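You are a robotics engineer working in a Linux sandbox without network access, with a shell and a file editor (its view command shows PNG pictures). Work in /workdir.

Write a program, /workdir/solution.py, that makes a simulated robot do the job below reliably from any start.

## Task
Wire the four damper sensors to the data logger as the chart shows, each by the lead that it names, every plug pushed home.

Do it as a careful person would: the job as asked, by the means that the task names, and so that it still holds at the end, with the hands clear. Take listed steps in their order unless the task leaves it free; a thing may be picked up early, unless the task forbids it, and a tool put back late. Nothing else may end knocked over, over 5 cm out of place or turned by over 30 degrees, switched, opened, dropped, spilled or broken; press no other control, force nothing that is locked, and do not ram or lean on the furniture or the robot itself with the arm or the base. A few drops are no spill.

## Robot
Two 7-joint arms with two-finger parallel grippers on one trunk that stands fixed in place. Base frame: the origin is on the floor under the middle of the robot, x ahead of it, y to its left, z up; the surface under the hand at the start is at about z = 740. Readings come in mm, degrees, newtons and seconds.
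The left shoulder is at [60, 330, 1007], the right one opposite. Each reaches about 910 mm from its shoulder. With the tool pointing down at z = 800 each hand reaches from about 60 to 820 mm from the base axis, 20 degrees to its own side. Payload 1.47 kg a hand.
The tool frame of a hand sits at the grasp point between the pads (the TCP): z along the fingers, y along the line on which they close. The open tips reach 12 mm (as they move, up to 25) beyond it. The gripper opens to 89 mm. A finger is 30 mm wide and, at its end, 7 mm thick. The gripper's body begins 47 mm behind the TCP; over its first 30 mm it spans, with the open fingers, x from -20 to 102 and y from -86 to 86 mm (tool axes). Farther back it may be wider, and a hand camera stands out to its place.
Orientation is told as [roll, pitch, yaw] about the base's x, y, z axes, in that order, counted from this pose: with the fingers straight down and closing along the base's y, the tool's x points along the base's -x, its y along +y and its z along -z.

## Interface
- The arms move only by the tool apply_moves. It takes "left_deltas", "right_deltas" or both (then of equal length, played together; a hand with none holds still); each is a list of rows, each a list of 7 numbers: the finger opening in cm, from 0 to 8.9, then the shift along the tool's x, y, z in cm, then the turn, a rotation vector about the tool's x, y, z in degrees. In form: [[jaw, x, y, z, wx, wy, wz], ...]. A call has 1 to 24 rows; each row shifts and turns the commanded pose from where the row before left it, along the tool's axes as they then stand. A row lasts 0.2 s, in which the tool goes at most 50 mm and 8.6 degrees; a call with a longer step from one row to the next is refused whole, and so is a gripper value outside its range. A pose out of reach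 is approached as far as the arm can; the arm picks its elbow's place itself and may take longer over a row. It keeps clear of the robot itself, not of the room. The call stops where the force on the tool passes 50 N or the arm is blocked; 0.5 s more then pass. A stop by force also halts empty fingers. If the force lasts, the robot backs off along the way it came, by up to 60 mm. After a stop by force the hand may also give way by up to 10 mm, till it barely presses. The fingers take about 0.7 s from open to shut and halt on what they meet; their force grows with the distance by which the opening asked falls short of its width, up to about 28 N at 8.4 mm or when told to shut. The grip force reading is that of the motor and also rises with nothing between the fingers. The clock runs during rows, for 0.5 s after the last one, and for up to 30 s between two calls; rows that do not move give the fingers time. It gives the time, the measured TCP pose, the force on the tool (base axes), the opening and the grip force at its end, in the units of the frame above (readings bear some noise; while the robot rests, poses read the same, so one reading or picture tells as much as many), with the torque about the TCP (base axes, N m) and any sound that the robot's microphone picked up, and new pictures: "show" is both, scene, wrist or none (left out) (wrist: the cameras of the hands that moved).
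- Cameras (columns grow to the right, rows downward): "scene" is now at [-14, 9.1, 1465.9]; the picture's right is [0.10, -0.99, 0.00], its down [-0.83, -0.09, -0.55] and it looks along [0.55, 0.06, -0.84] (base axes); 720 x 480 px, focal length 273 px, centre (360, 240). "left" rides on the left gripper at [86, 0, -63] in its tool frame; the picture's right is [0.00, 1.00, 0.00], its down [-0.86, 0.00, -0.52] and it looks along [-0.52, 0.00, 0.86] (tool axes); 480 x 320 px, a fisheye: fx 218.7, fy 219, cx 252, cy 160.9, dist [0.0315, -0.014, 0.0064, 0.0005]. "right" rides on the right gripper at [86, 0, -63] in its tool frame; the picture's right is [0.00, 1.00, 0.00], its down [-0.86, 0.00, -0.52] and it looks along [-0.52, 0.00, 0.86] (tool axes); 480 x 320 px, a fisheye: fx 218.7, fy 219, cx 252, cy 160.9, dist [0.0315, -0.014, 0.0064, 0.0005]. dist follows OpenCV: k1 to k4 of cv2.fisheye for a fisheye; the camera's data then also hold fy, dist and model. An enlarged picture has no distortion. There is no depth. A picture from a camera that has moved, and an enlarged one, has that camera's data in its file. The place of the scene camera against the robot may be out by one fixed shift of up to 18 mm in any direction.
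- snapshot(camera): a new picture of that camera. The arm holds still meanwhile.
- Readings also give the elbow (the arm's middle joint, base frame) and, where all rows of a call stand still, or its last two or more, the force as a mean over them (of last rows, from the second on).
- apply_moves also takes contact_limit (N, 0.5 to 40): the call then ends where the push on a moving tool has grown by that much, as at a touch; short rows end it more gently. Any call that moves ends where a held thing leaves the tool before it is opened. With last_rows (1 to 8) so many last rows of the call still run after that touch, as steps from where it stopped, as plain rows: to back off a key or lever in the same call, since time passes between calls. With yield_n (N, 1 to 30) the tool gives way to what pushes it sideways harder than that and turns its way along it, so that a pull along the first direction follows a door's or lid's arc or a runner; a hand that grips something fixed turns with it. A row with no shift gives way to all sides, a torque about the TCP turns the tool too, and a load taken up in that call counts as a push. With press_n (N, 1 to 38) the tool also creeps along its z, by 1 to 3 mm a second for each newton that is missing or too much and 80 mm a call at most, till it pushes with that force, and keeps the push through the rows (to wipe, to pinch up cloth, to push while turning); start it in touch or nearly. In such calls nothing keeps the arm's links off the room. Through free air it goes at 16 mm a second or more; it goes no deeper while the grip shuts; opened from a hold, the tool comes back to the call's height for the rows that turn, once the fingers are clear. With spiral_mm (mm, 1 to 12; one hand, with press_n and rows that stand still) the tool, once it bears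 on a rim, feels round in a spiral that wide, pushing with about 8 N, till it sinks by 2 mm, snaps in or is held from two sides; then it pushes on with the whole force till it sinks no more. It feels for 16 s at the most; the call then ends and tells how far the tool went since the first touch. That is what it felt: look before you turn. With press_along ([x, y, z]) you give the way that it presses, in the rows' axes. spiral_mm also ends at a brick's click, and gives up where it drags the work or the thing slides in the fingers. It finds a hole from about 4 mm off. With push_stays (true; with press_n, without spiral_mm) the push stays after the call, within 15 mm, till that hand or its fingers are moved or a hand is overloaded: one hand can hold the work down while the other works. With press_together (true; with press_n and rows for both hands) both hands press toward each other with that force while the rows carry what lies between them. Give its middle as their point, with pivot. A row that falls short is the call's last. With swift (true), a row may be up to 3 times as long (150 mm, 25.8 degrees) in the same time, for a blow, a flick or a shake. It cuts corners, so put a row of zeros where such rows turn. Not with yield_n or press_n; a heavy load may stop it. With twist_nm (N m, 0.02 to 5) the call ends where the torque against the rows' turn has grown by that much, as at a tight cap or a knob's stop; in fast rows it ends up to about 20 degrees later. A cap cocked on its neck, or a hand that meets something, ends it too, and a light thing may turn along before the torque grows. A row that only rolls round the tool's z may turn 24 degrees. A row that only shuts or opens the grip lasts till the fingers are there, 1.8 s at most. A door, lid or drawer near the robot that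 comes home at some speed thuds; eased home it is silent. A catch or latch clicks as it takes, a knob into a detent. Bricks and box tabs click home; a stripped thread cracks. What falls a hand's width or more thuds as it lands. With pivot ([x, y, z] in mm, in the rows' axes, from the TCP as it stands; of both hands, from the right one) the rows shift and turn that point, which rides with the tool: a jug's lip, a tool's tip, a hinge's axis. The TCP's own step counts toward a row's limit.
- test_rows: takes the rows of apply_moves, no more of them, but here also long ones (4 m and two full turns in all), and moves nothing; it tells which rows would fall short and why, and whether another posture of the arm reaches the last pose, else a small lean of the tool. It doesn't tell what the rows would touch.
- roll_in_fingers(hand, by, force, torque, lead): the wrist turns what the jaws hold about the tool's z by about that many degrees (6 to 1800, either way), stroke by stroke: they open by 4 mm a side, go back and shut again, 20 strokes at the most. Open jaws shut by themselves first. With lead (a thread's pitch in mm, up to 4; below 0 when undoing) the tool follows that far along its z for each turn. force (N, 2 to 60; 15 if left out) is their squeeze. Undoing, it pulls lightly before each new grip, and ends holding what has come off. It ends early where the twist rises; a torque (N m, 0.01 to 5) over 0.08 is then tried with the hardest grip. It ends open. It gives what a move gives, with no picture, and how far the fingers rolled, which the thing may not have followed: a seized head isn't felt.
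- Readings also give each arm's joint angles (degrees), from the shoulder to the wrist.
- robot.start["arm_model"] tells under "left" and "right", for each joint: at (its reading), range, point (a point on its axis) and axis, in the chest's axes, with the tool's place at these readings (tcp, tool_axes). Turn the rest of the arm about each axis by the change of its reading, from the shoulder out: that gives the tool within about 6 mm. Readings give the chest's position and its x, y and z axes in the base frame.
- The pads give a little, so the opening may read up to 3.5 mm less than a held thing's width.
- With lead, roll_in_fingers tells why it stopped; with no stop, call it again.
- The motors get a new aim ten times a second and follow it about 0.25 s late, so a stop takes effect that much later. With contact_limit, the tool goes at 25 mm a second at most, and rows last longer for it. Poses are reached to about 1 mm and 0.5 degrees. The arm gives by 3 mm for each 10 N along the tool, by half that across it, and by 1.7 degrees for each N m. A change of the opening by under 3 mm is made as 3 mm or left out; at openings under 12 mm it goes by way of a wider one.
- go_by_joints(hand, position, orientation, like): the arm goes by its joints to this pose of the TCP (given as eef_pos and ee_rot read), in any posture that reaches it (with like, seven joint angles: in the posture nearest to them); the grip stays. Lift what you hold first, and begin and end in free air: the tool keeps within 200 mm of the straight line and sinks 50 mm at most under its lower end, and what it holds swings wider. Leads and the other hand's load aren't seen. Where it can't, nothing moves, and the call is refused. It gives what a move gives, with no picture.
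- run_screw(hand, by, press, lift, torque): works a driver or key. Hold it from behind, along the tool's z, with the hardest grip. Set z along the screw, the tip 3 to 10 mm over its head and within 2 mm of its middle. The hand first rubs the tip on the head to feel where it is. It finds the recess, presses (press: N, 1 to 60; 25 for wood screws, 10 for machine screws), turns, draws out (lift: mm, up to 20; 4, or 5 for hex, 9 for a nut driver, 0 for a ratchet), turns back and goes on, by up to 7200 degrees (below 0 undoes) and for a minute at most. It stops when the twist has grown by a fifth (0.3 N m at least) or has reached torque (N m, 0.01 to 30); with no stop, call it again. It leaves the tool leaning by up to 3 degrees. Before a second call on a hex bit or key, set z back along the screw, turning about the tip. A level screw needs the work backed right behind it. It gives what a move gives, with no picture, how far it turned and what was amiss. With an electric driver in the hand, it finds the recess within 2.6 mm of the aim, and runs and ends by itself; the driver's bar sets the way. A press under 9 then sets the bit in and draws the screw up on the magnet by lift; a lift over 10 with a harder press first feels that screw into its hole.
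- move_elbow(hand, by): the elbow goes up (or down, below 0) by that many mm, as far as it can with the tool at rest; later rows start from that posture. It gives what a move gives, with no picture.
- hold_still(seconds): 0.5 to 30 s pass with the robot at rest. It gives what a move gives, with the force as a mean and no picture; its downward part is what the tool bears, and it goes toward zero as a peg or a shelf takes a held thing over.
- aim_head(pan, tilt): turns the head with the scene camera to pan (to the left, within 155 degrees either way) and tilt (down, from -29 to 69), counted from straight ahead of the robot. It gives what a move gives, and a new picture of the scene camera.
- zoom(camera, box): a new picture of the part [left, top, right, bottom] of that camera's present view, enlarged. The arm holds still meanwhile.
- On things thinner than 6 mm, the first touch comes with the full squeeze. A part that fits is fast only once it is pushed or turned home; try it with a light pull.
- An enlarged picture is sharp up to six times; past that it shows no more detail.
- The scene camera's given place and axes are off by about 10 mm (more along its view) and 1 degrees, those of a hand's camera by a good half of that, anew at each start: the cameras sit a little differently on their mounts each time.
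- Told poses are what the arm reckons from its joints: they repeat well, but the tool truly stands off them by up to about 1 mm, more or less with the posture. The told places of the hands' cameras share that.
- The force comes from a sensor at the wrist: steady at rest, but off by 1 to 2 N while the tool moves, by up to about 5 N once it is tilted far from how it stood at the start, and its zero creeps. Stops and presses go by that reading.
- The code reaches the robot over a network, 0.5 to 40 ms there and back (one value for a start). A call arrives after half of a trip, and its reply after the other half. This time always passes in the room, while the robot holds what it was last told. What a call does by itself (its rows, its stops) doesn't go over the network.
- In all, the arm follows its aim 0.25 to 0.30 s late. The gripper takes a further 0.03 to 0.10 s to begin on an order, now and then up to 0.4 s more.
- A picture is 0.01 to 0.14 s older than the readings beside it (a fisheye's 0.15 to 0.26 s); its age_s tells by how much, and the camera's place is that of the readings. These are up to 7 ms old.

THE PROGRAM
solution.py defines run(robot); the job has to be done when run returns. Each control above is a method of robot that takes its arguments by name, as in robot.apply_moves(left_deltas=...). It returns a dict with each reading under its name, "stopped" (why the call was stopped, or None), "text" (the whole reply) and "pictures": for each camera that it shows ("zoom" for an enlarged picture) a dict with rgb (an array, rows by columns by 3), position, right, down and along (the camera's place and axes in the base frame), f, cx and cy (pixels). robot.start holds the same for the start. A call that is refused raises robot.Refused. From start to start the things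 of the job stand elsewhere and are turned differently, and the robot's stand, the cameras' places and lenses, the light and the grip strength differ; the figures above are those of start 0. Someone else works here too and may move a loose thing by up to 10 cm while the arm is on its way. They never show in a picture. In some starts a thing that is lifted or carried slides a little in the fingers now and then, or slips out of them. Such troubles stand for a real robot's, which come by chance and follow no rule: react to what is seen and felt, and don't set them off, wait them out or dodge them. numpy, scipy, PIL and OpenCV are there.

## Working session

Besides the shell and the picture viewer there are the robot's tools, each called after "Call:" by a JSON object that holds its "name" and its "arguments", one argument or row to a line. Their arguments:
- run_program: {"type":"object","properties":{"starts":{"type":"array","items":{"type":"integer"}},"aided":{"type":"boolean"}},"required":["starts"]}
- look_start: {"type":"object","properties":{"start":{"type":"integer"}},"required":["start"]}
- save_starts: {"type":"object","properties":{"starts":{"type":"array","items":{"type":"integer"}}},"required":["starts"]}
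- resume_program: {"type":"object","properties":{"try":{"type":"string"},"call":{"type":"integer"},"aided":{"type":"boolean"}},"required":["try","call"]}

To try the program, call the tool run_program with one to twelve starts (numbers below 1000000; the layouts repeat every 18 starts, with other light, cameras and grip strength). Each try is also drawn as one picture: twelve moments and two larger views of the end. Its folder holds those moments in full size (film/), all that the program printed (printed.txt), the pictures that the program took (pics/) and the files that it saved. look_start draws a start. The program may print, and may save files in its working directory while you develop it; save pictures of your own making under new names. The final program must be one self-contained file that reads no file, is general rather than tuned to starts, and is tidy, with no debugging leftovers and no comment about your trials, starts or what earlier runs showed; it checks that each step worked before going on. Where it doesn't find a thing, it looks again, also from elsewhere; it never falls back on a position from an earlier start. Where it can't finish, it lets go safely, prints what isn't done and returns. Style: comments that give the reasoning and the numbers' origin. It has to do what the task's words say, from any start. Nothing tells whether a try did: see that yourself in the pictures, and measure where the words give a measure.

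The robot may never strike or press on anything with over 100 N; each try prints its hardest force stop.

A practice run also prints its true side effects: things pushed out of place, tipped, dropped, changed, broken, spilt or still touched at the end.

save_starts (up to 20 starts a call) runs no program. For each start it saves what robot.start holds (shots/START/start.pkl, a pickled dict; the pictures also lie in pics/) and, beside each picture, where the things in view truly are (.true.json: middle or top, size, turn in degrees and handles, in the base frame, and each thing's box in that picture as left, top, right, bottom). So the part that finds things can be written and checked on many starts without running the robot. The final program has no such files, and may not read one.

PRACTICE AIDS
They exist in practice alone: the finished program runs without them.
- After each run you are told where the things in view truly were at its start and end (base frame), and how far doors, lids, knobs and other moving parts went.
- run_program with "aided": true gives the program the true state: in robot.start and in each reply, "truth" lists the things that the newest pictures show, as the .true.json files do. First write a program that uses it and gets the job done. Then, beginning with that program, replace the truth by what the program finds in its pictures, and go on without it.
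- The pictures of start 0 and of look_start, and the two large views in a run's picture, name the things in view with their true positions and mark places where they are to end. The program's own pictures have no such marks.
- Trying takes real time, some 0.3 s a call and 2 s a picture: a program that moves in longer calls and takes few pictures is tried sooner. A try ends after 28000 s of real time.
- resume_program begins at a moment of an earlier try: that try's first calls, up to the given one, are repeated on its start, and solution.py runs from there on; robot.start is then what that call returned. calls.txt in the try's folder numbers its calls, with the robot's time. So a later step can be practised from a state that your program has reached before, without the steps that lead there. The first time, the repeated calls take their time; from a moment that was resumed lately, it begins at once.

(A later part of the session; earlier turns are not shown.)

Call:
{"name": "run_program", "arguments": {
  "starts": [17,1,7,8],
  "aided": true
}}

```text
start 17: the program ran to its end; ended at 75 s after 67 calls; force stops 0; side effects: none; picture: runs/012_start17/film.png
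truly, at the start (base frame, mm): yellow lead middle [504.0, -93.0, 743.0]; yellow plug middle [511.0, 177.0, 747.0], turned -101.0 degrees; yellow plug middle [498.0, -362.0, 747.0], turned -85.0 degrees; blue lead middle [401.0, -36.0, 743.0]; blue plug middle [389.0, 234.0, 747.0], turned -84.0 degrees; blue plug middle [412.0, -305.0, 747.0], turned -94.0 degrees; green lead middle [561.0, -41.0, 743.0]; green plug middle [585.0, 228.0, 747.0], turned -105.0 degrees; green plug middle [537.0, -310.0, 747.0], turned -84.0 degrees; red lead middle [461.0, 26.0, 743.0]; red plug middle [459.0, 295.0, 747.0], turned -86.0 degrees; red plug middle [464.0, -244.0, 747.0], turned -90.0 degrees
truly, at the end (base frame, mm): yellow lead middle [504.0, -93.0, 743.0]; yellow plug middle [511.0, 177.0, 747.0], turned -101.0 degrees; yellow plug middle [498.0, -362.0, 747.0], turned -85.0 degrees; blue lead middle [401.0, -36.0, 743.0]; blue plug middle [389.0, 234.0, 747.0], turned -84.0 degrees; blue plug middle [412.0, -305.0, 747.0], turned -94.0 degrees; green lead middle [561.0, -41.0, 743.0]; green plug middle [585.0, 228.0, 747.0], turned -105.0 degrees; green plug middle [537.0, -310.0, 747.0], turned -84.0 degrees; red lead middle [461.0, 26.0, 743.0]; red plug middle [459.0, 295.0, 747.0], turned -86.0 degrees; red plug middle [464.0, -244.0, 747.0], turned -90.0 degrees
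yellow lead: sensor 1 from the left to CH 2
blue lead: sensor 2 from the left to CH 4
green lead: sensor 3 from the left to CH 1
red lead: sensor 4 from the left to CH 3
    left fix [ 0.24  0.73  3.95  1.42  0.05 -1.59] 60.0
      socket score 0.15
looking again: a socket is not where it seemed to be
yellow lead: sensor 1 from the left to CH 2
blue lead: sensor 2 from the left to CH 4
green lead: sensor 3 from the left to CH 1
red lead: sensor 4 from the left to CH 3
    left fix [ 1.5   0.1   3.18  1.07  0.06 -1.17] 60.0
      socket score 0.11
looking again: a socket is not where it seemed to be
yellow lead: sensor 1 from the left to CH 2
blue lead: sensor 2 from the left to CH 4
green lead: sensor 3 from the left to CH 1
red lead: sensor 4 from the left to CH 3
    left fix [-1.7   1.45  5.    1.97  0.04 -2.24] 60.0
      socket score 0.11
looking again: a socket is not where it seemed to be
yellow lead: sensor 1 from the left to CH 2
blue lead: sensor 2 from the left to CH 4
green lead: sensor 3 from the left to CH 1
red lead: sensor 4 from the left to CH 3
    left fix [-1.01  2.04  7.32  0.08  0.08 -0.15] 60.0
      socket score 0.27
      socket score 0.67
    right fix [-10.51  -6.77  10.37   2.25  -0.03  -2.48] 60.0
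      socket score 0.12
looking again: a socket is not where it seemed to be
stopped: the rig and its chart could not be made out
not done: socket 1 from the left has no plug pushed home
not done: socket 2 from the left has no plug pushed home
not done: socket 3 from the left has no plug pushed home
not done: socket 4 from the left has no plug pushed home
not done: socket 5 from the left has no plug pushed home
not done: socket 6 from the left has no plug pushed home
not done: socket 7 from the left has no plug pushed home
not done: socket 8 from the left has no plug pushed home

start 1: the program ran to its end; ended at 1151 s after 746 calls; force stops 0; side effects: none; picture: runs/012_start1/film.png
truly, at the start (base frame, mm): yellow lead middle [454.0, -79.0, 743.0]; yellow plug middle [469.0, 190.0, 748.0], turned -96.0 degrees; yellow plug middle [446.0, -350.0, 747.0], turned -21.0 degrees; blue lead middle [483.0, 70.0, 744.0]; blue plug middle [415.0, 331.0, 747.0], turned -50.0 degrees; blue plug middle [537.0, -191.0, 747.0], turned -98.0 degrees; green lead middle [503.0, -117.0, 743.0]; green plug middle [527.0, 149.0, 747.0], turned -97.0 degrees; green plug middle [483.0, -384.0, 747.0], turned -87.0 degrees; red lead middle [397.0, -87.0, 743.0]; red plug middle [403.0, 182.0, 747.0], turned -87.0 degrees; red plug middle [391.0, -357.0, 747.0], turned -92.0 degrees
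truly, at the end (base frame, mm): yellow lead middle [453.0, 81.0, 763.0]; yellow plug middle [543.0, 280.0, 785.0], turned 2.0 degrees; yellow plug middle [542.0, -19.0, 784.0], turned -164.0 degrees; blue lead middle [455.0, 43.0, 759.0]; blue plug middle [538.0, 276.0, 750.0], turned -172.0 degrees; blue plug middle [543.0, -143.0, 785.0], turned 140.0 degrees; green lead middle [440.0, -141.0, 753.0]; green plug middle [543.0, 43.0, 785.0], turned 6.0 degrees; green plug middle [503.0, -376.0, 747.0], turned -50.0 degrees; red lead middle [442.0, -191.0, 758.0]; red plug middle [543.0, -81.0, 785.0], turned -21.0 degrees; red plug middle [543.0, -380.0, 785.0], turned -153.0 degrees
5.1  0.1 22.2] blue [536.5 182.7 777.8] d 18 yaw -0 pitch 0.1 err [ 3.5 -0.3 -4.2]
    touched False [-2.4  0.8 -0.1] tip [ 8.6  0.2 -7.3] found None
trying again: the blue plug does not find its socket
      seen [('r', 1.06), ('r', 0.65), ('y', 0.65), ('y', 0.97), ('y', 0.53), ('g', 1.11), ('g', 0.46), ('b', 0.76), ('b', 0.91)]
      in 3: 1.07 [-0.4 -1.4  0.6]
      in 5: 1.04 [ 1.1 -2.3 -0.6]
      in 2: 1.02 [-0.  -1.2  0.5]
      in 7: 0.99 [ 0.6  1.9 -0.3]
      in 4: 1.08 [ 0.1 -1.5  0.8]
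      loose yellow [419.2 244.3 748.4] d 136 yaw 53 pitch -1.3 err [-7.8  1.3  1.4]
      loose blue [451.3 147.3 747.6] d 104 yaw -10 pitch 0.1 err [-5.7  0.3 -0.4]
      loose yellow [ 276.9 -440.2  745.6] d 280 yaw -17 pitch -0.5 err [-265.1 -421.2  -38.4]
      loose green [ 499.6 -375.4  749.1] d 57 yaw -32 pitch 0.3 err [-2.4  1.6  2.1]
  t 1112.7 entered {2, 3, 4, 5, 7} home {2, 4, 5, 7}
  taking yellow 0
      seen [('y', 1.08)]
      first yellow [424.5 242.2 748.3] d 130 yaw 52 pitch 0.5 err [-2.5 -0.8  1.3]
      seen [('y', 1.07)]
      stereo 1.07 yellow [426.2 243.3 746.3] d 129 yaw 52 pitch 0.2 err [-0.8  0.3 -0.7]
    grasp s -3.0 jaw 26.0 gap 1.4 in way 0 lack -65 [ 0.  0. 52.]
    gripped 14.8 short -0.5 28.4
    carried [-0.4 -0.4 -0.3] 15.2
      held 0.79 [-3.7  0.1 20.6] yellow [533.8 282.  775.5] d 21 yaw 1 pitch 0.1 err [ 0.8 -0.  -2.5]
      socket score 1.02
    touched True [-0.9  0.  -0.2] tip [ 6.1 -0.4 -9.6] found [ 6.1 -3.1 -3.5]
      push 2.8 [-7.5  1.   4.3]  15.2
      push 4.0 [-9.8  0.5  4.6]  15.2
      push 4.8 [-15.8   0.8   7.8]  15.2
      push 5.4 [-18.1   0.9   6. ]  15.2
      push 9.7 [-15.4   0.7   4.5] snap 15.2
      push 9.9 [-19.3   0.3   5.2]  15.2
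      held 0.74 [-5.5  0.4 21.8] yellow [545.  279.9 781.2] d 10 yaw 1 pitch -3.0 err [ 2.  -0.1 -3.8]
    pushed 9.9 snap True vs [ 1.2  0.3 -0.3] [-3.2  0.   1. ]
      seen [('r', 1.08), ('r', 1.15), ('y', 1.07), ('y', 0.66), ('g', 1.11), ('b', 0.72), ('b', 0.86)]
      in 0: 1.01 [-0.4  0.7  0.9]
      in 3: 1.08 [-0.7 -1.7  0.8]
      in 5: 1.04 [-0.5 -1.7  1.4]
      in 2: 1.04 [-0.3 -1.   1. ]
      in 7: 1.00 [0.  2.3 0.5]
      in 4: 1.08 [ 0.9 -1.   0. ]
      loose blue [537.3 282.6 746. ] d 17 yaw 46 pitch 5.9 err [-0.7  6.6 -4. ]
  t 1151.0 entered {0, 2, 3, 4, 5, 7} home {0, 2, 4, 5, 7}
not done: socket 2 from the left has no plug pushed home
not done: socket 4 from the left has no plug pushed home
not done: socket 7 from the left has no plug pushed home

start 7: the program ran to its end; ended at 1071 s after 748 calls; force stops 1, the hardest at 50 N; side effects: none; picture: runs/012_start7/film.png
truly, at the start (base frame, mm): yellow lead middle [456.0, 120.0, 743.0]; yellow plug middle [430.0, 389.0, 747.0], turned -112.0 degrees; yellow plug middle [478.0, -148.0, 747.0], turned -81.0 degrees; blue lead middle [292.0, -59.0, 743.0]; blue plug middle [286.0, 211.0, 747.0], turned -85.0 degrees; blue plug middle [298.0, -328.0, 747.0], turned -95.0 degrees; green lead middle [414.0, -45.0, 743.0]; green plug middle [415.0, 225.0, 747.0], turned -102.0 degrees; green plug middle [399.0, -314.0, 747.0], turned -81.0 degrees; red lead middle [344.0, 63.0, 743.0]; red plug middle [315.0, 332.0, 747.0], turned -79.0 degrees; red plug middle [373.0, -205.0, 747.0], turned -85.0 degrees
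truly, at the end (base frame, mm): yellow lead middle [375.0, 165.0, 759.0]; yellow plug middle [492.0, 330.0, 785.0], turned -9.0 degrees; yellow plug middle [490.0, 31.0, 785.0], turned -174.0 degrees; blue lead middle [382.0, 75.0, 763.0]; blue plug middle [491.0, 230.0, 784.0], turned -1.0 degrees; blue plug middle [493.0, -93.0, 785.0], turned -170.0 degrees; green lead middle [383.0, -51.0, 758.0]; green plug middle [492.0, 94.0, 786.0], turned -174.0 degrees; green plug middle [493.0, -229.0, 785.0], turned -172.0 degrees; red lead middle [366.0, -3.0, 758.0]; red plug middle [490.0, -30.0, 785.0], turned 80.0 degrees; red plug middle [369.0, -185.0, 747.0], turned 24.0 degrees
6]
      in 6: 1.03 [-0.4  0.9  1.1]
      in 2: 1.05 [0.3 1.  0.4]
      in 4: 1.09 [-2.1  0.7  0.4]
      loose red [ 365.  -184.   747.4] d 142 yaw -59 pitch -0.2 err [-4.   1.   0.4]
  t 1015.6 entered {0, 1, 2, 3, 4, 5, 6} home {0, 5, 6}
      sticking 1.05 green [494.   93.9 785.1] d 15 yaw 1 pitch 1.2 err [ 2.   0.9 -0.9]
      push 12.4 [-10.1   2.2   5.4]  15.1
      held 0.74 [-8.7  1.4 19.1] green [492.5  94.6 785.2] d 16 yaw 3 pitch 1.8 err [ 0.5  1.6 -0.8]
    pushed 12.4 snap False vs [-1.5  0.7  0.1] [-3.1  0.1  1.9]
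      seen [('r', 0.7), ('r', 0.96), ('y', 1.07), ('y', 0.71), ('g', 1.09), ('g', 1.09), ('b', 1.07), ('b', 0.76)]
      in 0: 1.01 [ 0.8 -0.4 -0.6]
      in 3: 1.05 [-3.5 -0.   2.2]
      in 1: 0.95 [-2.1 -0.1 -0. ]
      in 5: 1.02 [-0.3 -0.1  0.7]
      in 6: 1.02 [-0.2  0.8  0.8]
      in 2: 1.06 [0.3 1.  0.7]
      in 4: 1.09 [-2.4  0.7  0.8]
      loose red [ 365.  -183.9  747.7] d 142 yaw -60 pitch -1.6 err [-4.   1.1  0.7]
  t 1034.5 entered {0, 1, 2, 3, 4, 5, 6} home {0, 5, 6}
      sticking 1.06 green [493.5  94.1 785.3] d 15 yaw 0 pitch 1.4 err [ 1.5  1.1 -0.7]
      push 11.9 [-10.2   2.    4.5]  15.1
      held 0.78 [-10.    0.9  20.2] green [493.   94.8 784.7] d 16 yaw 2 pitch 1.5 err [ 1.   0.8 -1.3]
    pushed 11.9 snap False vs [-0.5  0.7 -0.6] [-2.7  0.2  1.1]
      seen [('r', 0.7), ('r', 0.96), ('y', 1.08), ('y', 1.13), ('g', 1.08), ('g', 1.09), ('b', 1.07), ('b', 0.74)]
      in 0: 1.01 [ 0.5 -0.8 -0.1]
      in 3: 1.04 [-2.1  0.3  0.3]
      in 1: 0.95 [-2.2 -0.4  0.5]
      in 5: 1.02 [-0.2 -0.3  0.8]
      in 6: 1.03 [-0.3  0.8  0.8]
      in 2: 1.07 [-0.2  1.1  1.3]
      in 4: 1.08 [-1.5  0.3 -0.3]
      loose red [ 365.2 -184.   747.6] d 142 yaw -60 pitch -2.1 err [-3.8  1.   0.6]
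  t 1053.7 entered {0, 1, 2, 3, 4, 5, 6} home {0, 5, 6}
  taking red 7
      seen [('r', 0.98)]
      first red [ 368.3 -185.9  747.5] d 139 yaw -59 pitch -0.1 err [-0.7 -0.9  0.5]
      seen [('r', 1.03)]
      stereo 1.03 red [ 369.6 -186.8  745.7] d 137 yaw -59 pitch -1.2 err [ 0.6 -1.8 -1.3]
    grasp s -13 jaw 21.0 gap 5.2 in way 80.75 lack -78 [  0.   0. -59.]
      miss 1.8 twist 0.3
trying again: something lies in the way of the red plug
not done: socket 2 from the left has no plug pushed home
not done: socket 3 from the left has no plug pushed home
not done: socket 4 from the left has no plug pushed home
not done: socket 5 from the left has no plug pushed home
not done: socket 8 from the left has no plug pushed home

start 8: the program ran to its end; ended at 840 s after 566 calls; force stops 1, the hardest at 50 N; side effects: none; picture: runs/012_start8/film.png
truly, at the start (base frame, mm): yellow lead middle [411.0, 92.0, 743.0]; yellow plug middle [426.0, 358.0, 747.0], turned -99.0 degrees; yellow plug middle [393.0, -175.0, 747.0], turned -91.0 degrees; blue lead middle [312.0, 95.0, 743.0]; blue plug middle [286.0, 364.0, 747.0], turned -81.0 degrees; blue plug middle [338.0, -173.0, 747.0], turned -91.0 degrees; green lead middle [476.0, -103.0, 743.0]; green plug middle [474.0, 167.0, 747.0], turned -99.0 degrees; green plug middle [479.0, -372.0, 747.0], turned -78.0 degrees; red lead middle [419.0, -78.0, 744.0]; red plug middle [364.0, 184.0, 747.0], turned -84.0 degrees; red plug middle [434.0, -344.0, 747.0], turned -81.0 degrees; wiring chart middle [764.0, -36.0, 923.0], turned -93.0 degrees
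truly, at the end (base frame, mm): yellow lead middle [376.0, 167.0, 760.0]; yellow plug middle [493.0, 330.0, 785.0], turned -90.0 degrees; yellow plug middle [493.0, 31.0, 785.0], turned -136.0 degrees; blue lead middle [325.0, 30.0, 752.0]; blue plug middle [406.0, 185.0, 748.0], turned -176.0 degrees; blue plug middle [493.0, -93.0, 784.0], turned -174.0 degrees; green lead middle [379.0, -79.0, 758.0]; green plug middle [493.0, 93.0, 785.0], turned -19.0 degrees; green plug middle [492.0, -230.0, 786.0], turned 2.0 degrees; red lead middle [370.0, -128.0, 753.0]; red plug middle [320.0, 135.0, 747.0], turned -80.0 degrees; red plug middle [493.0, -330.0, 785.0], turned 147.0 degrees
 [('b', 1.01)]
      stereo 1.03 blue [407.8 229.8 744.2] d 97 yaw 11 pitch 1.5 err [ 1.8  0.8 -3.8]
    grasp s -3.0 jaw 26.0 gap 1.4 in way 0 lack -65 [ 0.  0. 11.]
    gripped 14.9 short -0.4 28.0
    carried [ 0.3  0.5 -0.3] 15.1
      held 0.52 [-4.1 -0.1 22.6] blue [486.6 231.8 777. ] d 18 yaw -0 pitch 1.2 err [ 3.6 -0.2 -4. ]
      socket score 0.74
    touched True [ 0.1  0.6 -0.3] tip [ 8.7  0.1 -8.6] found [ 8.7 -1.4 -5.1]
      held 0.50 [-4.8 -0.  23. ] blue [487.3 231.  777.8] d 18 yaw -0 pitch 0.1 err [ 4.3  0.  -5.2]
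      socket score 0.46
    touched True [ 0.2  0.4 -0.3] tip [ 9.4 -0.5 -7.3] found [ 9.4 -1.1 -5.3]
      held 0.51 [-4.7 -0.1 23. ] blue [486.8 232.  776.9] d 18 yaw 0 pitch 1.3 err [ 3.8  1.  -5.1]
    touched False [ 0.5  0.5 -0.3] tip [ 8.9  0.4 -8.7] found None
      held 0.47 [-4.7  0.  23.2] blue [487.2 231.9 776.6] d 18 yaw 0 pitch 1.1 err [ 4.2  0.9 -5.4]
trying again: the blue plug has slipped
      seen [('r', 1.11), ('r', 1.04), ('y', 1.16), ('y', 1.1), ('g', 1.12), ('g', 1.12), ('b', 0.72), ('b', 0.89)]
      in 0: 1.04 [ 0.2 -1.   0.8]
      in 3: 1.07 [0.2 0.5 0.8]
      in 5: 1.04 [-1.1 -0.3  1.8]
      in 6: 1.06 [-0.1 -0.1  0.4]
      in 2: 1.08 [-0.7  0.4  1.5]
      in 7: 1.05 [-0.   0.2  0.5]
      loose red [315.2 134.9 747.4] d 190 yaw 106 pitch 0.1 err [-4.8 -0.1  0.4]
      loose blue [402.5 186.3 747.4] d 103 yaw 4 pitch 0.5 err [-3.5  1.3 -0.6]
  t 823.0 entered {0, 2, 3, 5, 6, 7} home {0, 2, 3, 5, 6, 7}
  taking red 4
      seen [('r', 1.05)]
      first red [322.6 134.7 747.3] d 183 yaw 108 pitch 1.0 err [ 2.6 -0.3  0.3]
      seen [('r', 1.1)]
      stereo 1.12 red [320.9 136.6 743.9] d 184 yaw 107 pitch -1.9 err [ 0.9  1.6 -3.1]
    grasp s -3.0 jaw 21.0 gap 5.2 in way 102.5 lack -116 [  0.   0. 107.]
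trying again: something lies in the way of the red plug
      seen [('r', 1.11), ('r', 1.03), ('y', 1.14), ('y', 1.1), ('g', 1.11), ('g', 1.11), ('b', 0.73), ('b', 0.9)]
      in 0: 1.04 [ 0.2 -0.8  0.3]
      in 3: 1.06 [0.1 0.5 0.5]
      in 5: 1.05 [-0.1 -0.1  0.4]
      in 6: 1.05 [-0.3 -0.1  0.6]
      in 2: 1.07 [-0.5  0.6  0.9]
      in 7: 1.04 [-0.2  0.1  0.4]
      loose red [315.1 134.8 747.5] d 190 yaw 106 pitch -0.5 err [-4.9 -0.2  0.5]
      loose blue [402.1 186.4 747.2] d 103 yaw 4 pitch 0.6 err [-3.9  1.4 -0.8]
  t 840.1 entered {0, 2, 3, 5, 6, 7} home {0, 2, 3, 5, 6, 7}
not done: socket 2 from the left has no plug pushed home
not done: socket 5 from the left has no plug pushed home
```

```bash
cd /workdir; grep -v -e '^      seen' -e '^      in ' -e '^      loose' runs/012_start8/printed.txt | cut -c1-170 | head -230
```

```text
yellow lead: sensor 1 from the left to CH 2
blue lead: sensor 2 from the left to CH 4
green lead: sensor 3 from the left to CH 1
red lead: sensor 4 from the left to CH 3
    left fix [-4.23  6.13  9.81 -0.53  0.06  0.37] 60.0
      socket score 0.70
      socket score 0.81
    right fix [-3.04  1.05  2.66 -0.5  -0.01  0.56] 60.0
      socket score 0.42
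      socket score 0.80
    rig [505.9   0.  785. ] 0.24 662.0 scene fix [-7.1 -3.9  3.9 -0.   0.3 -0.7]
  t 26.6 entered set() home set()
  sliding out green
      first green [471.6 167.7 747. ] d 34 yaw 91 pitch -0.1 err [-2.4  0.7 -0. ]
      stereo 1.08 green [475.3 167.5 743. ] d 30 yaw 91 pitch -0.2 err [ 1.3  0.5 -4. ]
    slide 61.864574323779514 lead -6.0 touch 3.9
  t 48.4 entered set() home set()
  sliding out green
      first green [ 477.5 -373.1  748. ] d 30 yaw -90 pitch 0.3 err [-1.5 -1.1  1. ]
      stereo 1.06 green [ 478.1 -372.9  747.4] d 29 yaw -90 pitch -0.0 err [-0.9 -0.9  0.4]
    slide 62.195053013587064 lead -6.0 touch -0.5
  t 70.4 entered set() home set()
  taking yellow 3
      first yellow [ 391.9 -173.9  748. ] d 115 yaw -87 pitch -0.6 err [-1.1  1.1  1. ]
      stereo 1.09 yellow [ 392.6 -174.6  746.3] d 114 yaw -87 pitch -1.5 err [-0.4  0.4 -0.7]
    grasp s -3.0 jaw 26.0 gap 1.4 in way 0 lack -46 [  0.   0. -87.]
    gripped 15.1 short -0.4 27.6
    carried [0.  0.  0.1] 14.9
      held 0.92 [-2.2 -1.  18.6] yellow [481.8  30.  778.2] d 24 yaw -0 pitch -1.0 err [-1.2 -1.   0.2]
      socket score 0.79
    touched True [-0.5  0.1 -0.1] tip [ 3.  -1.1 -6.4] found [ 3.  -0.6 -1.6]
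      miss 1.5 twist 0.1
      miss 0.9 twist 0.4
      push 0.3 [-9.2 -3.2  4.2]  14.9
      push 0.4 [-15.1  -5.5   6.7]  14.9
      held 0.94 [-2.1 -1.  18.7] yellow [482.   30.7 775.8] d 24 yaw -0 pitch -1.3 err [-1.  -1.3 -0.2]
      socket score 0.87
    touched True [-0.5  0.1  0. ] tip [ 3.3 -0.4 -8.6] found [ 3.3 -0.8 -1.7]
      push 0.2 [-9.  -2.4  3.2]  14.9
      push 0.1 [-14.3  -3.8   5.2]  14.9
      held 0.93 [-2.1 -1.  18.6] yellow [481.9  30.6 776.8] d 24 yaw -0 pitch -1.1 err [-1.1 -1.4 -0.2]
      socket score 0.88
    touched True [-0.3  0.1  0.2] tip [ 3.1 -0.6 -7.7] found [ 3.1 -0.8 -1.6]
      miss 0.9 twist 0.4
      push 2.7 [-6.8 -3.3  5.5]  14.9
      push 3.8 [-9.  -2.5  5.4]  14.9
      push 4.6 [-12.8  -2.9   5.2]  14.9
      push 5.4 [-15.9  -3.5   5.2]  14.9
      push 8.9 [-13.8  -1.6   2.8] snap 14.9
      push 9.9 [-17.   -2.5   4. ]  14.9
      push 10.0 [-20.9  -2.1   4.1]  14.9
      held 0.98 [-2.9 -1.1 19.3] yellow [492.1  30.3 784.1] d 14 yaw -1 pitch -2.1 err [-0.9 -0.7 -0.9]
    pushed 10.0 snap True vs [0.2 0.1 0.7] [-2.6 -0.2  1.1]
  t 136.0 entered {3} home {3}
  taking green 2
      first green [436.8 164.6 748.2] d 68 yaw 100 pitch 0.3 err [-0.2 -0.4  1.2]
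      stereo 1.10 green [438.  166.  745.3] d 67 yaw 100 pitch -0.9 err [ 1.   1.  -1.7]
    grasp s -8 jaw 21.0 gap 1.4 in way 0 lack 1 [  0.   0. 100.]
    slide 20.260245937986774 lead -6.0 touch 1.4
      first green [424.5 164.7 745.4] d 81 yaw 102 pitch -0.2 err [ 0.5  1.7 -1.6]
      stereo 1.09 green [424.5 164.7 745.4] d 81 yaw 102 pitch -1.1 err [ 0.5  1.7 -1.6]
    grasp s -13 jaw 21.0 gap 1.4 in way 0 lack -11 [  0.   0. 102.]
    gripped 14.9 short -0.5 27.7
    carried [ 0.2  0.3 -0.3] 15.1
      held 0.84 [-13.6  -0.7  20.9] green [484.3  92.4 777.1] d 21 yaw 0 pitch -0.1 err [ 1.3  0.4 -2.9]
      socket score 0.86
    touched True [ 0.   0.1 -0.2] tip [ 5.8 -0.4 -7.9] found [ 5.8  0.3 -3.8]
      miss 0.8 twist 0.4
      push 0.6 [-9.1  0.9  4.5]  15.1
      push 0.7 [-13.7   0.3   5.3]  15.1
      held 0.82 [-14.4  -0.2  20.9] green [485.1  93.5 776.6] d 20 yaw -0 pitch -2.6 err [ 2.1  0.5 -2.4]
      socket score 0.63
    touched True [ 0.   0.6 -0.4] tip [ 6.6  0.3 -7.2] found [ 6.6  0.4 -4.3]
      push 1.1 [-8.4  0.   4. ]  14.9
      push 1.2 [-15.1   2.4   7.2]  14.9
      push 1.4 [-19.5   1.7   7.7]  14.9
      push 1.5 [-24.7   2.3   8.5]  15.1
      push 6.0 [-20.4   0.1   5.5]  14.9
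      push 9.9 [-17.3  -1.    1. ] snap 14.9
      push 10.0 [-23.    1.4   3.8]  14.9
      held 0.88 [-14.4  -0.2  21.1] green [494.5  93.2 781.4] d 11 yaw 0 pitch -1.1 err [ 1.5  0.2 -3.6]
    pushed 10.0 snap True vs [-0.6 -0.1  0.7] [-2.5 -0.4 -2.3]
  t 205.1 entered {2, 3} home {2, 3}
  taking yellow 0
      first yellow [413.9 363.4 747.5] d 90 yaw 105 pitch 0.5 err [-0.1  0.4  0.5]
      stereo 1.08 yellow [414.7 364.7 745.2] d 90 yaw 105 pitch -1.8 err [ 0.7  1.7 -1.8]
    grasp s -3.0 jaw 26.0 gap 1.4 in way 0 lack -19 [  0.   0. 105.]
    gripped 15.1 short -0.5 28.5
    carried [ 0.   0.6 -0.3] 15.1
      held 0.84 [-6.3 -0.2 22. ] yellow [485.9 331.5 776.2] d 19 yaw 1 pitch -1.2 err [ 2.9  0.5 -3.8]
      socket score 0.89
    touched True [ 0.   0.3 -0.4] tip [ 8.3 -0.1 -8.2] found [ 8.3 -1.6 -4.5]
      held 0.90 [-7.8 -0.  23.2] yellow [487.  331.3 774.8] d 18 yaw 1 pitch -1.2 err [ 4.   0.3 -4.2]
    touched False [-2.7  0.6 -0.9] tip [ 9.5 -0.3 -9.6] found None
      held 0.87 [-7.9 -0.1 23.1] yellow [487.3 331.4 776.8] d 17 yaw 1 pitch -1.8 err [ 4.3  0.4 -4.2]
    touched False [-1.1  0.5 -0.6] tip [ 9.8  0.  -7.4] found None
      held 0.90 [-8.  -0.1 23.2] yellow [487.1 331.6 777.2] d 17 yaw 2 pitch -1.9 err [ 4.1  0.6 -4.8]
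    touched False [ 0.3  0.1 -0.1] tip [ 9.6  0.4 -6.9] found None
trying again: the yellow plug does not find its socket
  t 260.7 entered {2, 3} home {2, 3}
  taking green 6
      first green [ 439.9 -353.4  748.4] d 67 yaw -92 pitch -1.3 err [-1.1  0.6  1.4]
      stereo 1.07 green [ 440.6 -354.1  746.9] d 67 yaw -92 pitch -1.4 err [-0.4 -0.1 -0.1]
    grasp s -3.0 jaw 21.0 gap 5.2 in way 1057.75 lack -1 [  0.   0. -92.]
trying again: another plug lies too near the green one
  t 273.8 entered {2, 3} home {2, 3}
  taking blue 1
      first blue [287.7 361.4 747. ] d 217 yaw 85 pitch 0.9 err [1.7 0.4 0. ]
      stereo 1.07 blue [286.8 363.2 743.3] d 218 yaw 85 pitch -1.2 err [ 0.8  2.2 -3.7]
    grasp s -3.0 jaw 26.0 gap 1.4 in way 0 lack -153 [ 0.  0. 85.]
    gripped 14.9 short -0.6 28.2
    carried [0.3 0.5 0. ] 15.1
      held 0.43 [-4.   0.1 22.2] blue [486.1 232.3 777.6] d 19 yaw 0 pitch -0.9 err [ 3.1  0.3 -4.4]
trying again: the blue plug has slipped
  t 308.2 entered {2, 3} home {2, 3}
  taking blue 5
      first blue [ 336.8 -165.6  747.6] d 170 yaw -71 pitch 0.7 err [-0.2  0.4  0.6]
      stereo 1.07 blue [ 336.6 -166.4  746. ] d 170 yaw -71 pitch -1.2 err [-0.4 -0.4 -1. ]
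    grasp s -3.0 jaw 26.0 gap 1.4 in way 0 lack -101 [  0.   0. -71.]
    gripped 15.1 short -0.6 27.9
    carried [0.1 0.4 0.3] 15.1
      held 0.80 [-2.8 -0.6 19.9] blue [483.7 -93.  777.1] d 23 yaw 1 pitch -2.2 err [ 0.7 -0.  -1.9]
      socket score 0.64
    touched True [-0.2  0.3  0.3] tip [ 4.4  0.6 -6.9] found [ 4.4 -0.6 -2.7]
      miss 0.8 twist 0.2
      push 0.5 [-8.6 -1.6  4.6]  14.9
      push 0.8 [-13.3  -2.3   5.5]  14.9
      held 0.71 [-2.9 -0.5 20.1] blue [483.8 -93.5 775.9] d 23 yaw 1 pitch -3.3 err [ 0.8 -0.5 -2.1]
      socket score 0.69
    touched True [0.1 0.4 0.1] tip [ 4.4  0.1 -7.6] found [ 4.4 -0.8 -2.5]
      push 2.5 [-5.9 -0.4  3.9]  14.9
      push 3.5 [-9.4 -0.8  4.4]  14.9
      push 4.2 [-13.6  -1.3   6.6]  14.9
      push 4.9 [-16.4  -1.5   6.4]  14.9
      push 7.5 [-16.7   0.    4. ]  14.9
      push 9.6 [-18.7   0.1   3.5] snap 14.9
      push 9.6 [-22.   -0.2   3.6]  14.9
      held 0.87 [-4.2 -0.9 20.7] blue [494.3 -93.6 782.9] d 12 yaw 1 pitch -2.2 err [ 1.3 -0.6 -3.1]
    pushed 9.6 snap True vs [0.6 0.3 0.4] [-2.4  0.6 -1.4]
  t 358.9 entered {2, 3, 5} home {2, 3, 5}
  taking red 4
      first red [289.6 179.2 747.7] d 216 yaw 120 pitch 1.5 err [ 2.6  0.2 -0.3]
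      stereo 1.12 red [287.4 181.2 744.2] d 218 yaw 119 pitch -0.9 err [ 0.4  2.2 -3.8]
    grasp s -13 jaw 21.0 gap 5.2 in way 152.0 lack -132 [  0.   0. 119.]
trying again: something lies in the way of the red plug
  t 376.8 entered {2, 3, 5} home {2, 3, 5}
  taking yellow 0
      first yellow [407.4 350.2 748.3] d 97 yaw 19 pitch 1.3 err [-2.6  0.2  1.3]
      stereo 1.10 yellow [411.7 350.9 743.8] d 93 yaw 20 pitch -1.9 err [ 1.7  0.9 -3.2]
    grasp s -3.0 jaw 26.0 gap 1.4 in way 0 lack -52 [ 0.  0. 20.]
    gripped 14.9 short -0.6 27.7
    carried [ 0.2  0.3 -0.4] 14.9
      held 0.88 [-5.3  0.1 22.3] yellow [486.5 331.5 776.5] d 18 yaw 1 pitch -1.2 err [ 3.5  0.5 -4.5]
      socket score 0.83
    touched True [-0.3  0.1 -0.3] tip [ 8.9 -0.2 -8. ] found [ 8.9 -1.3 -5.2]
      held 0.83 [-5.4 -0.1 22.3] yellow [486.8 332.2 776.2] d 18 yaw 1 pitch -0.7 err [ 3.8  0.2 -3.8]
    touched False [-1.9  0.2 -0.4] tip [ 9.2  0.8 -8.5] found None
      held 0.88 [-5.4  0.1 22.9] yellow [485.9 331.8 776.6] d 19 yaw 1 pitch -0.9 err [ 2.9 -0.2 -4.4]
    touched False [ 0.3  0.5 -0.3] tip [ 8.4  0.2 -8. ] found None
      held 0.92 [-5.7 -0.  22.8] yellow [486.8 331.5 777.7] d 18 yaw 2 pitch -1.0 err [ 3.8  0.5 -4.3]
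    touched False [ 0.1  0.4 -0.7] tip [ 9.3  0.2 -6.8] found None
trying again: the yellow plug does not find its socket
  t 428.6 entered {2, 3, 5} home {2, 3, 5}
  taking blue 1
      first blue [383.7 268.3 746.2] d 121 yaw 44 pitch 4.8 err [ 0.7  1.3 -2.8]
      stereo 1.02 blue [384.6 268.6 745. ] d 120 yaw 44 pitch 4.3 err [ 1.6  1.6 -4. ]
    grasp s -3.0 jaw 26.0 gap 1.4 in way 0 lack -61 [ 0.  0. 44.]
    gripped 15.1 short 0.1 27.7
    carried [-0.1  0.8 -0.2] 15.1
      held 0.64 [-5.2  0.  22.3] blue [487.4 230.3 776.8] d 18 yaw 0 pitch 3.8 err [ 4.4  0.3 -4.2]
      socket score 0.77
    touched True [-0.1  0.5 -0.5] tip [  9.4  -1.2 -10. ] found [ 9.4 -1.5 -5.4]
      held 0.60 [-4.6  0.1 22.4] blue [486.7 231.3 776.9] d 18 yaw -0 pitch 0.7 err [ 3.7  0.3 -4.1]
    touched False [ 0.3  0.3 -0.7] tip [ 8.8 -0.3 -8.4] found None
      held 0.60 [-5.2  0.2 22.4] blue [487.7 231.9 776.4] d 17 yaw 0 pitch -0.3 err [ 4.7  0.9 -4.6]
    touched False [-1.9  0.2 -1.1] tip [ 9.7  0.5 -8.5] found None
      held 0.60 [-3.6 -0.1 21.8] blue [485.3 231.6 777.4] d 20 yaw 0 pitch 1.2 err [ 3.3  0.6 -3.6]
    touched False [ 0.2  0.4 -0.5] tip [ 7.4  0.2 -8.1] found None
trying again: the blue plug does not find its socket
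  t 482.4 entered {2, 3, 5} home {2, 3, 5}
  taking red 7
      first red [ 424.6 -330.5  747.7] d 83 yaw -88 pitch -1.0 err [-1.4  0.5  0.7]
      stereo 1.10 red [ 424.9 -331.   747. ] d 82 yaw -88 pitch -1.5 err [-1.1 -0.  -0. ]
    grasp s -8 jaw 21.0 gap 5.2 in way 1065.5 lack -18 [  0.   0. -88.]
    slide 31.25 lead -6.0 touch 0.2
      first red [ 408.3 -331.9  747.1] d 99 yaw -91 pitch -0.8 err [-1.7  0.1  0.1]
      stereo 1.10 red [ 409.  -332.6  745.6] d 98 yaw -91 pitch -1.6 err [-1.  -0.6 -1.4]
    grasp s -3.0 jaw 26.0 gap 1.4 in way 0 lack -31 [  0.   0. -91.]
    gripped 15.1 short -0.5 28.1
    carried [0.1 0.7 0.5] 15.1
      held 0.50 [-3.7 -1.1 20.9] red [ 484.7 -332.7  776. ] d 23 yaw 0 pitch -2.2 err [ 1.7 -0.7 -2. ]
      socket score 0.78
    touched True [-0.1  0.8  0.5] tip [ 4.5 -0.7 -8. ] found [ 4.5  1.  -3.1]
      push 0.9 [-10.2  -0.5   6.3]  15.1
      push 1.0 [-15.8  -0.7   7.3]  15.1
      push 1.6 [-20.3  -0.8   7.3]  15.1
      push 1.7 [-26.8  -1.5   8.6]  15.1
      push 9.5 [-13.4  -0.7   1.1] snap 14.9
      push 10.0 [-19.8  -0.7   4.7]  14.9
      held 0.63 [-4.3 -1.2 21.1] red [ 495.  -331.1  782.4] d 12 yaw -0 pitch -3.5 err [ 2.  -1.1 -2.6]
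    pushed 10.0 snap True vs [ 0.3 -0.   0.5] [-2.4  0.6 -2.2]
  t 539.8 entered {2, 3, 5, 7} home {2, 3, 5, 7}
  taking green 6
      first green [ 439.7 -353.9  747.7] d 68 yaw -81 pitch -1.6 err [-1.3  0.1  0.7]
      stereo 0.99 green [ 439.9 -354.1  747.1] d 67 yaw -81 pitch -2.2 err [-1.1 -0.1  0.1]
    grasp s -3.0 jaw 21.0 gap 5.2 in way 59.5 lack -1 [  0.   0. -81.]
    gripped 15.1 short -0.6 27.3
    carried [0.1 0.7 0.4] 15.1
      held 0.66 [-4.3 -0.3 24.9] green [ 485.  -232.4  775.6] d 22 yaw 1 pitch -3.6 err [ 2.  -0.4 -2.4]
      socket score 0.79
    touched True [-0.1  0.7  0.6] tip [ 5.1 -0.6 -7.7] found [ 5.1  0.8 -3.7]
      miss 0.9 twist 0.1
      push 0.3 [-10.   -1.6   4.3]  14.9
      push 0.4 [-16.    0.    6.7]  14.9
      held 0.71 [-3.7 -0.9 24.8] green [ 484.4 -232.   777.5] d 22 yaw -0 pitch 1.4 err [ 1.4 -1.  -2.5]
      socket score 0.80
    touched True [-0.1  0.6  0.6] tip [ 4.6 -0.6 -8.2] found [ 4.6  1.  -3.4]
      miss 0.8 twist 0.1
      push 2.4 [-8.8 -1.6  7.4]  14.9
      push 3.8 [-11.4  -1.    6.9]  14.9
      push 4.4 [-14.   -1.3   6.1]  14.9
      push 5.2 [-18.7  -1.6   6.7]  14.9
      push 5.6 [-21.7   0.    6.2]  14.9
      push 5.9 [-27.2  -0.5   7.6]  14.9
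      push 6.1 [-30.5  -0.4   7.7]  14.9
      push 9.5 [-28.8   0.6   2.3] snap 14.9
      push 9.6 [-34.1   0.3   3.9]  14.9
      held 0.77 [-4.2 -1.4 24.8] green [ 493.2 -231.1  783.2] d 14 yaw -1 pitch 0.9 err [ 1.2 -1.1 -2.8]
    pushed 9.6 snap True vs [-1.2 -0.6  1.6] [-3.5 -0.2  0.7]
  t 594.5 entered {2, 3, 5, 6, 7} home {2, 3, 5, 6, 7}
```

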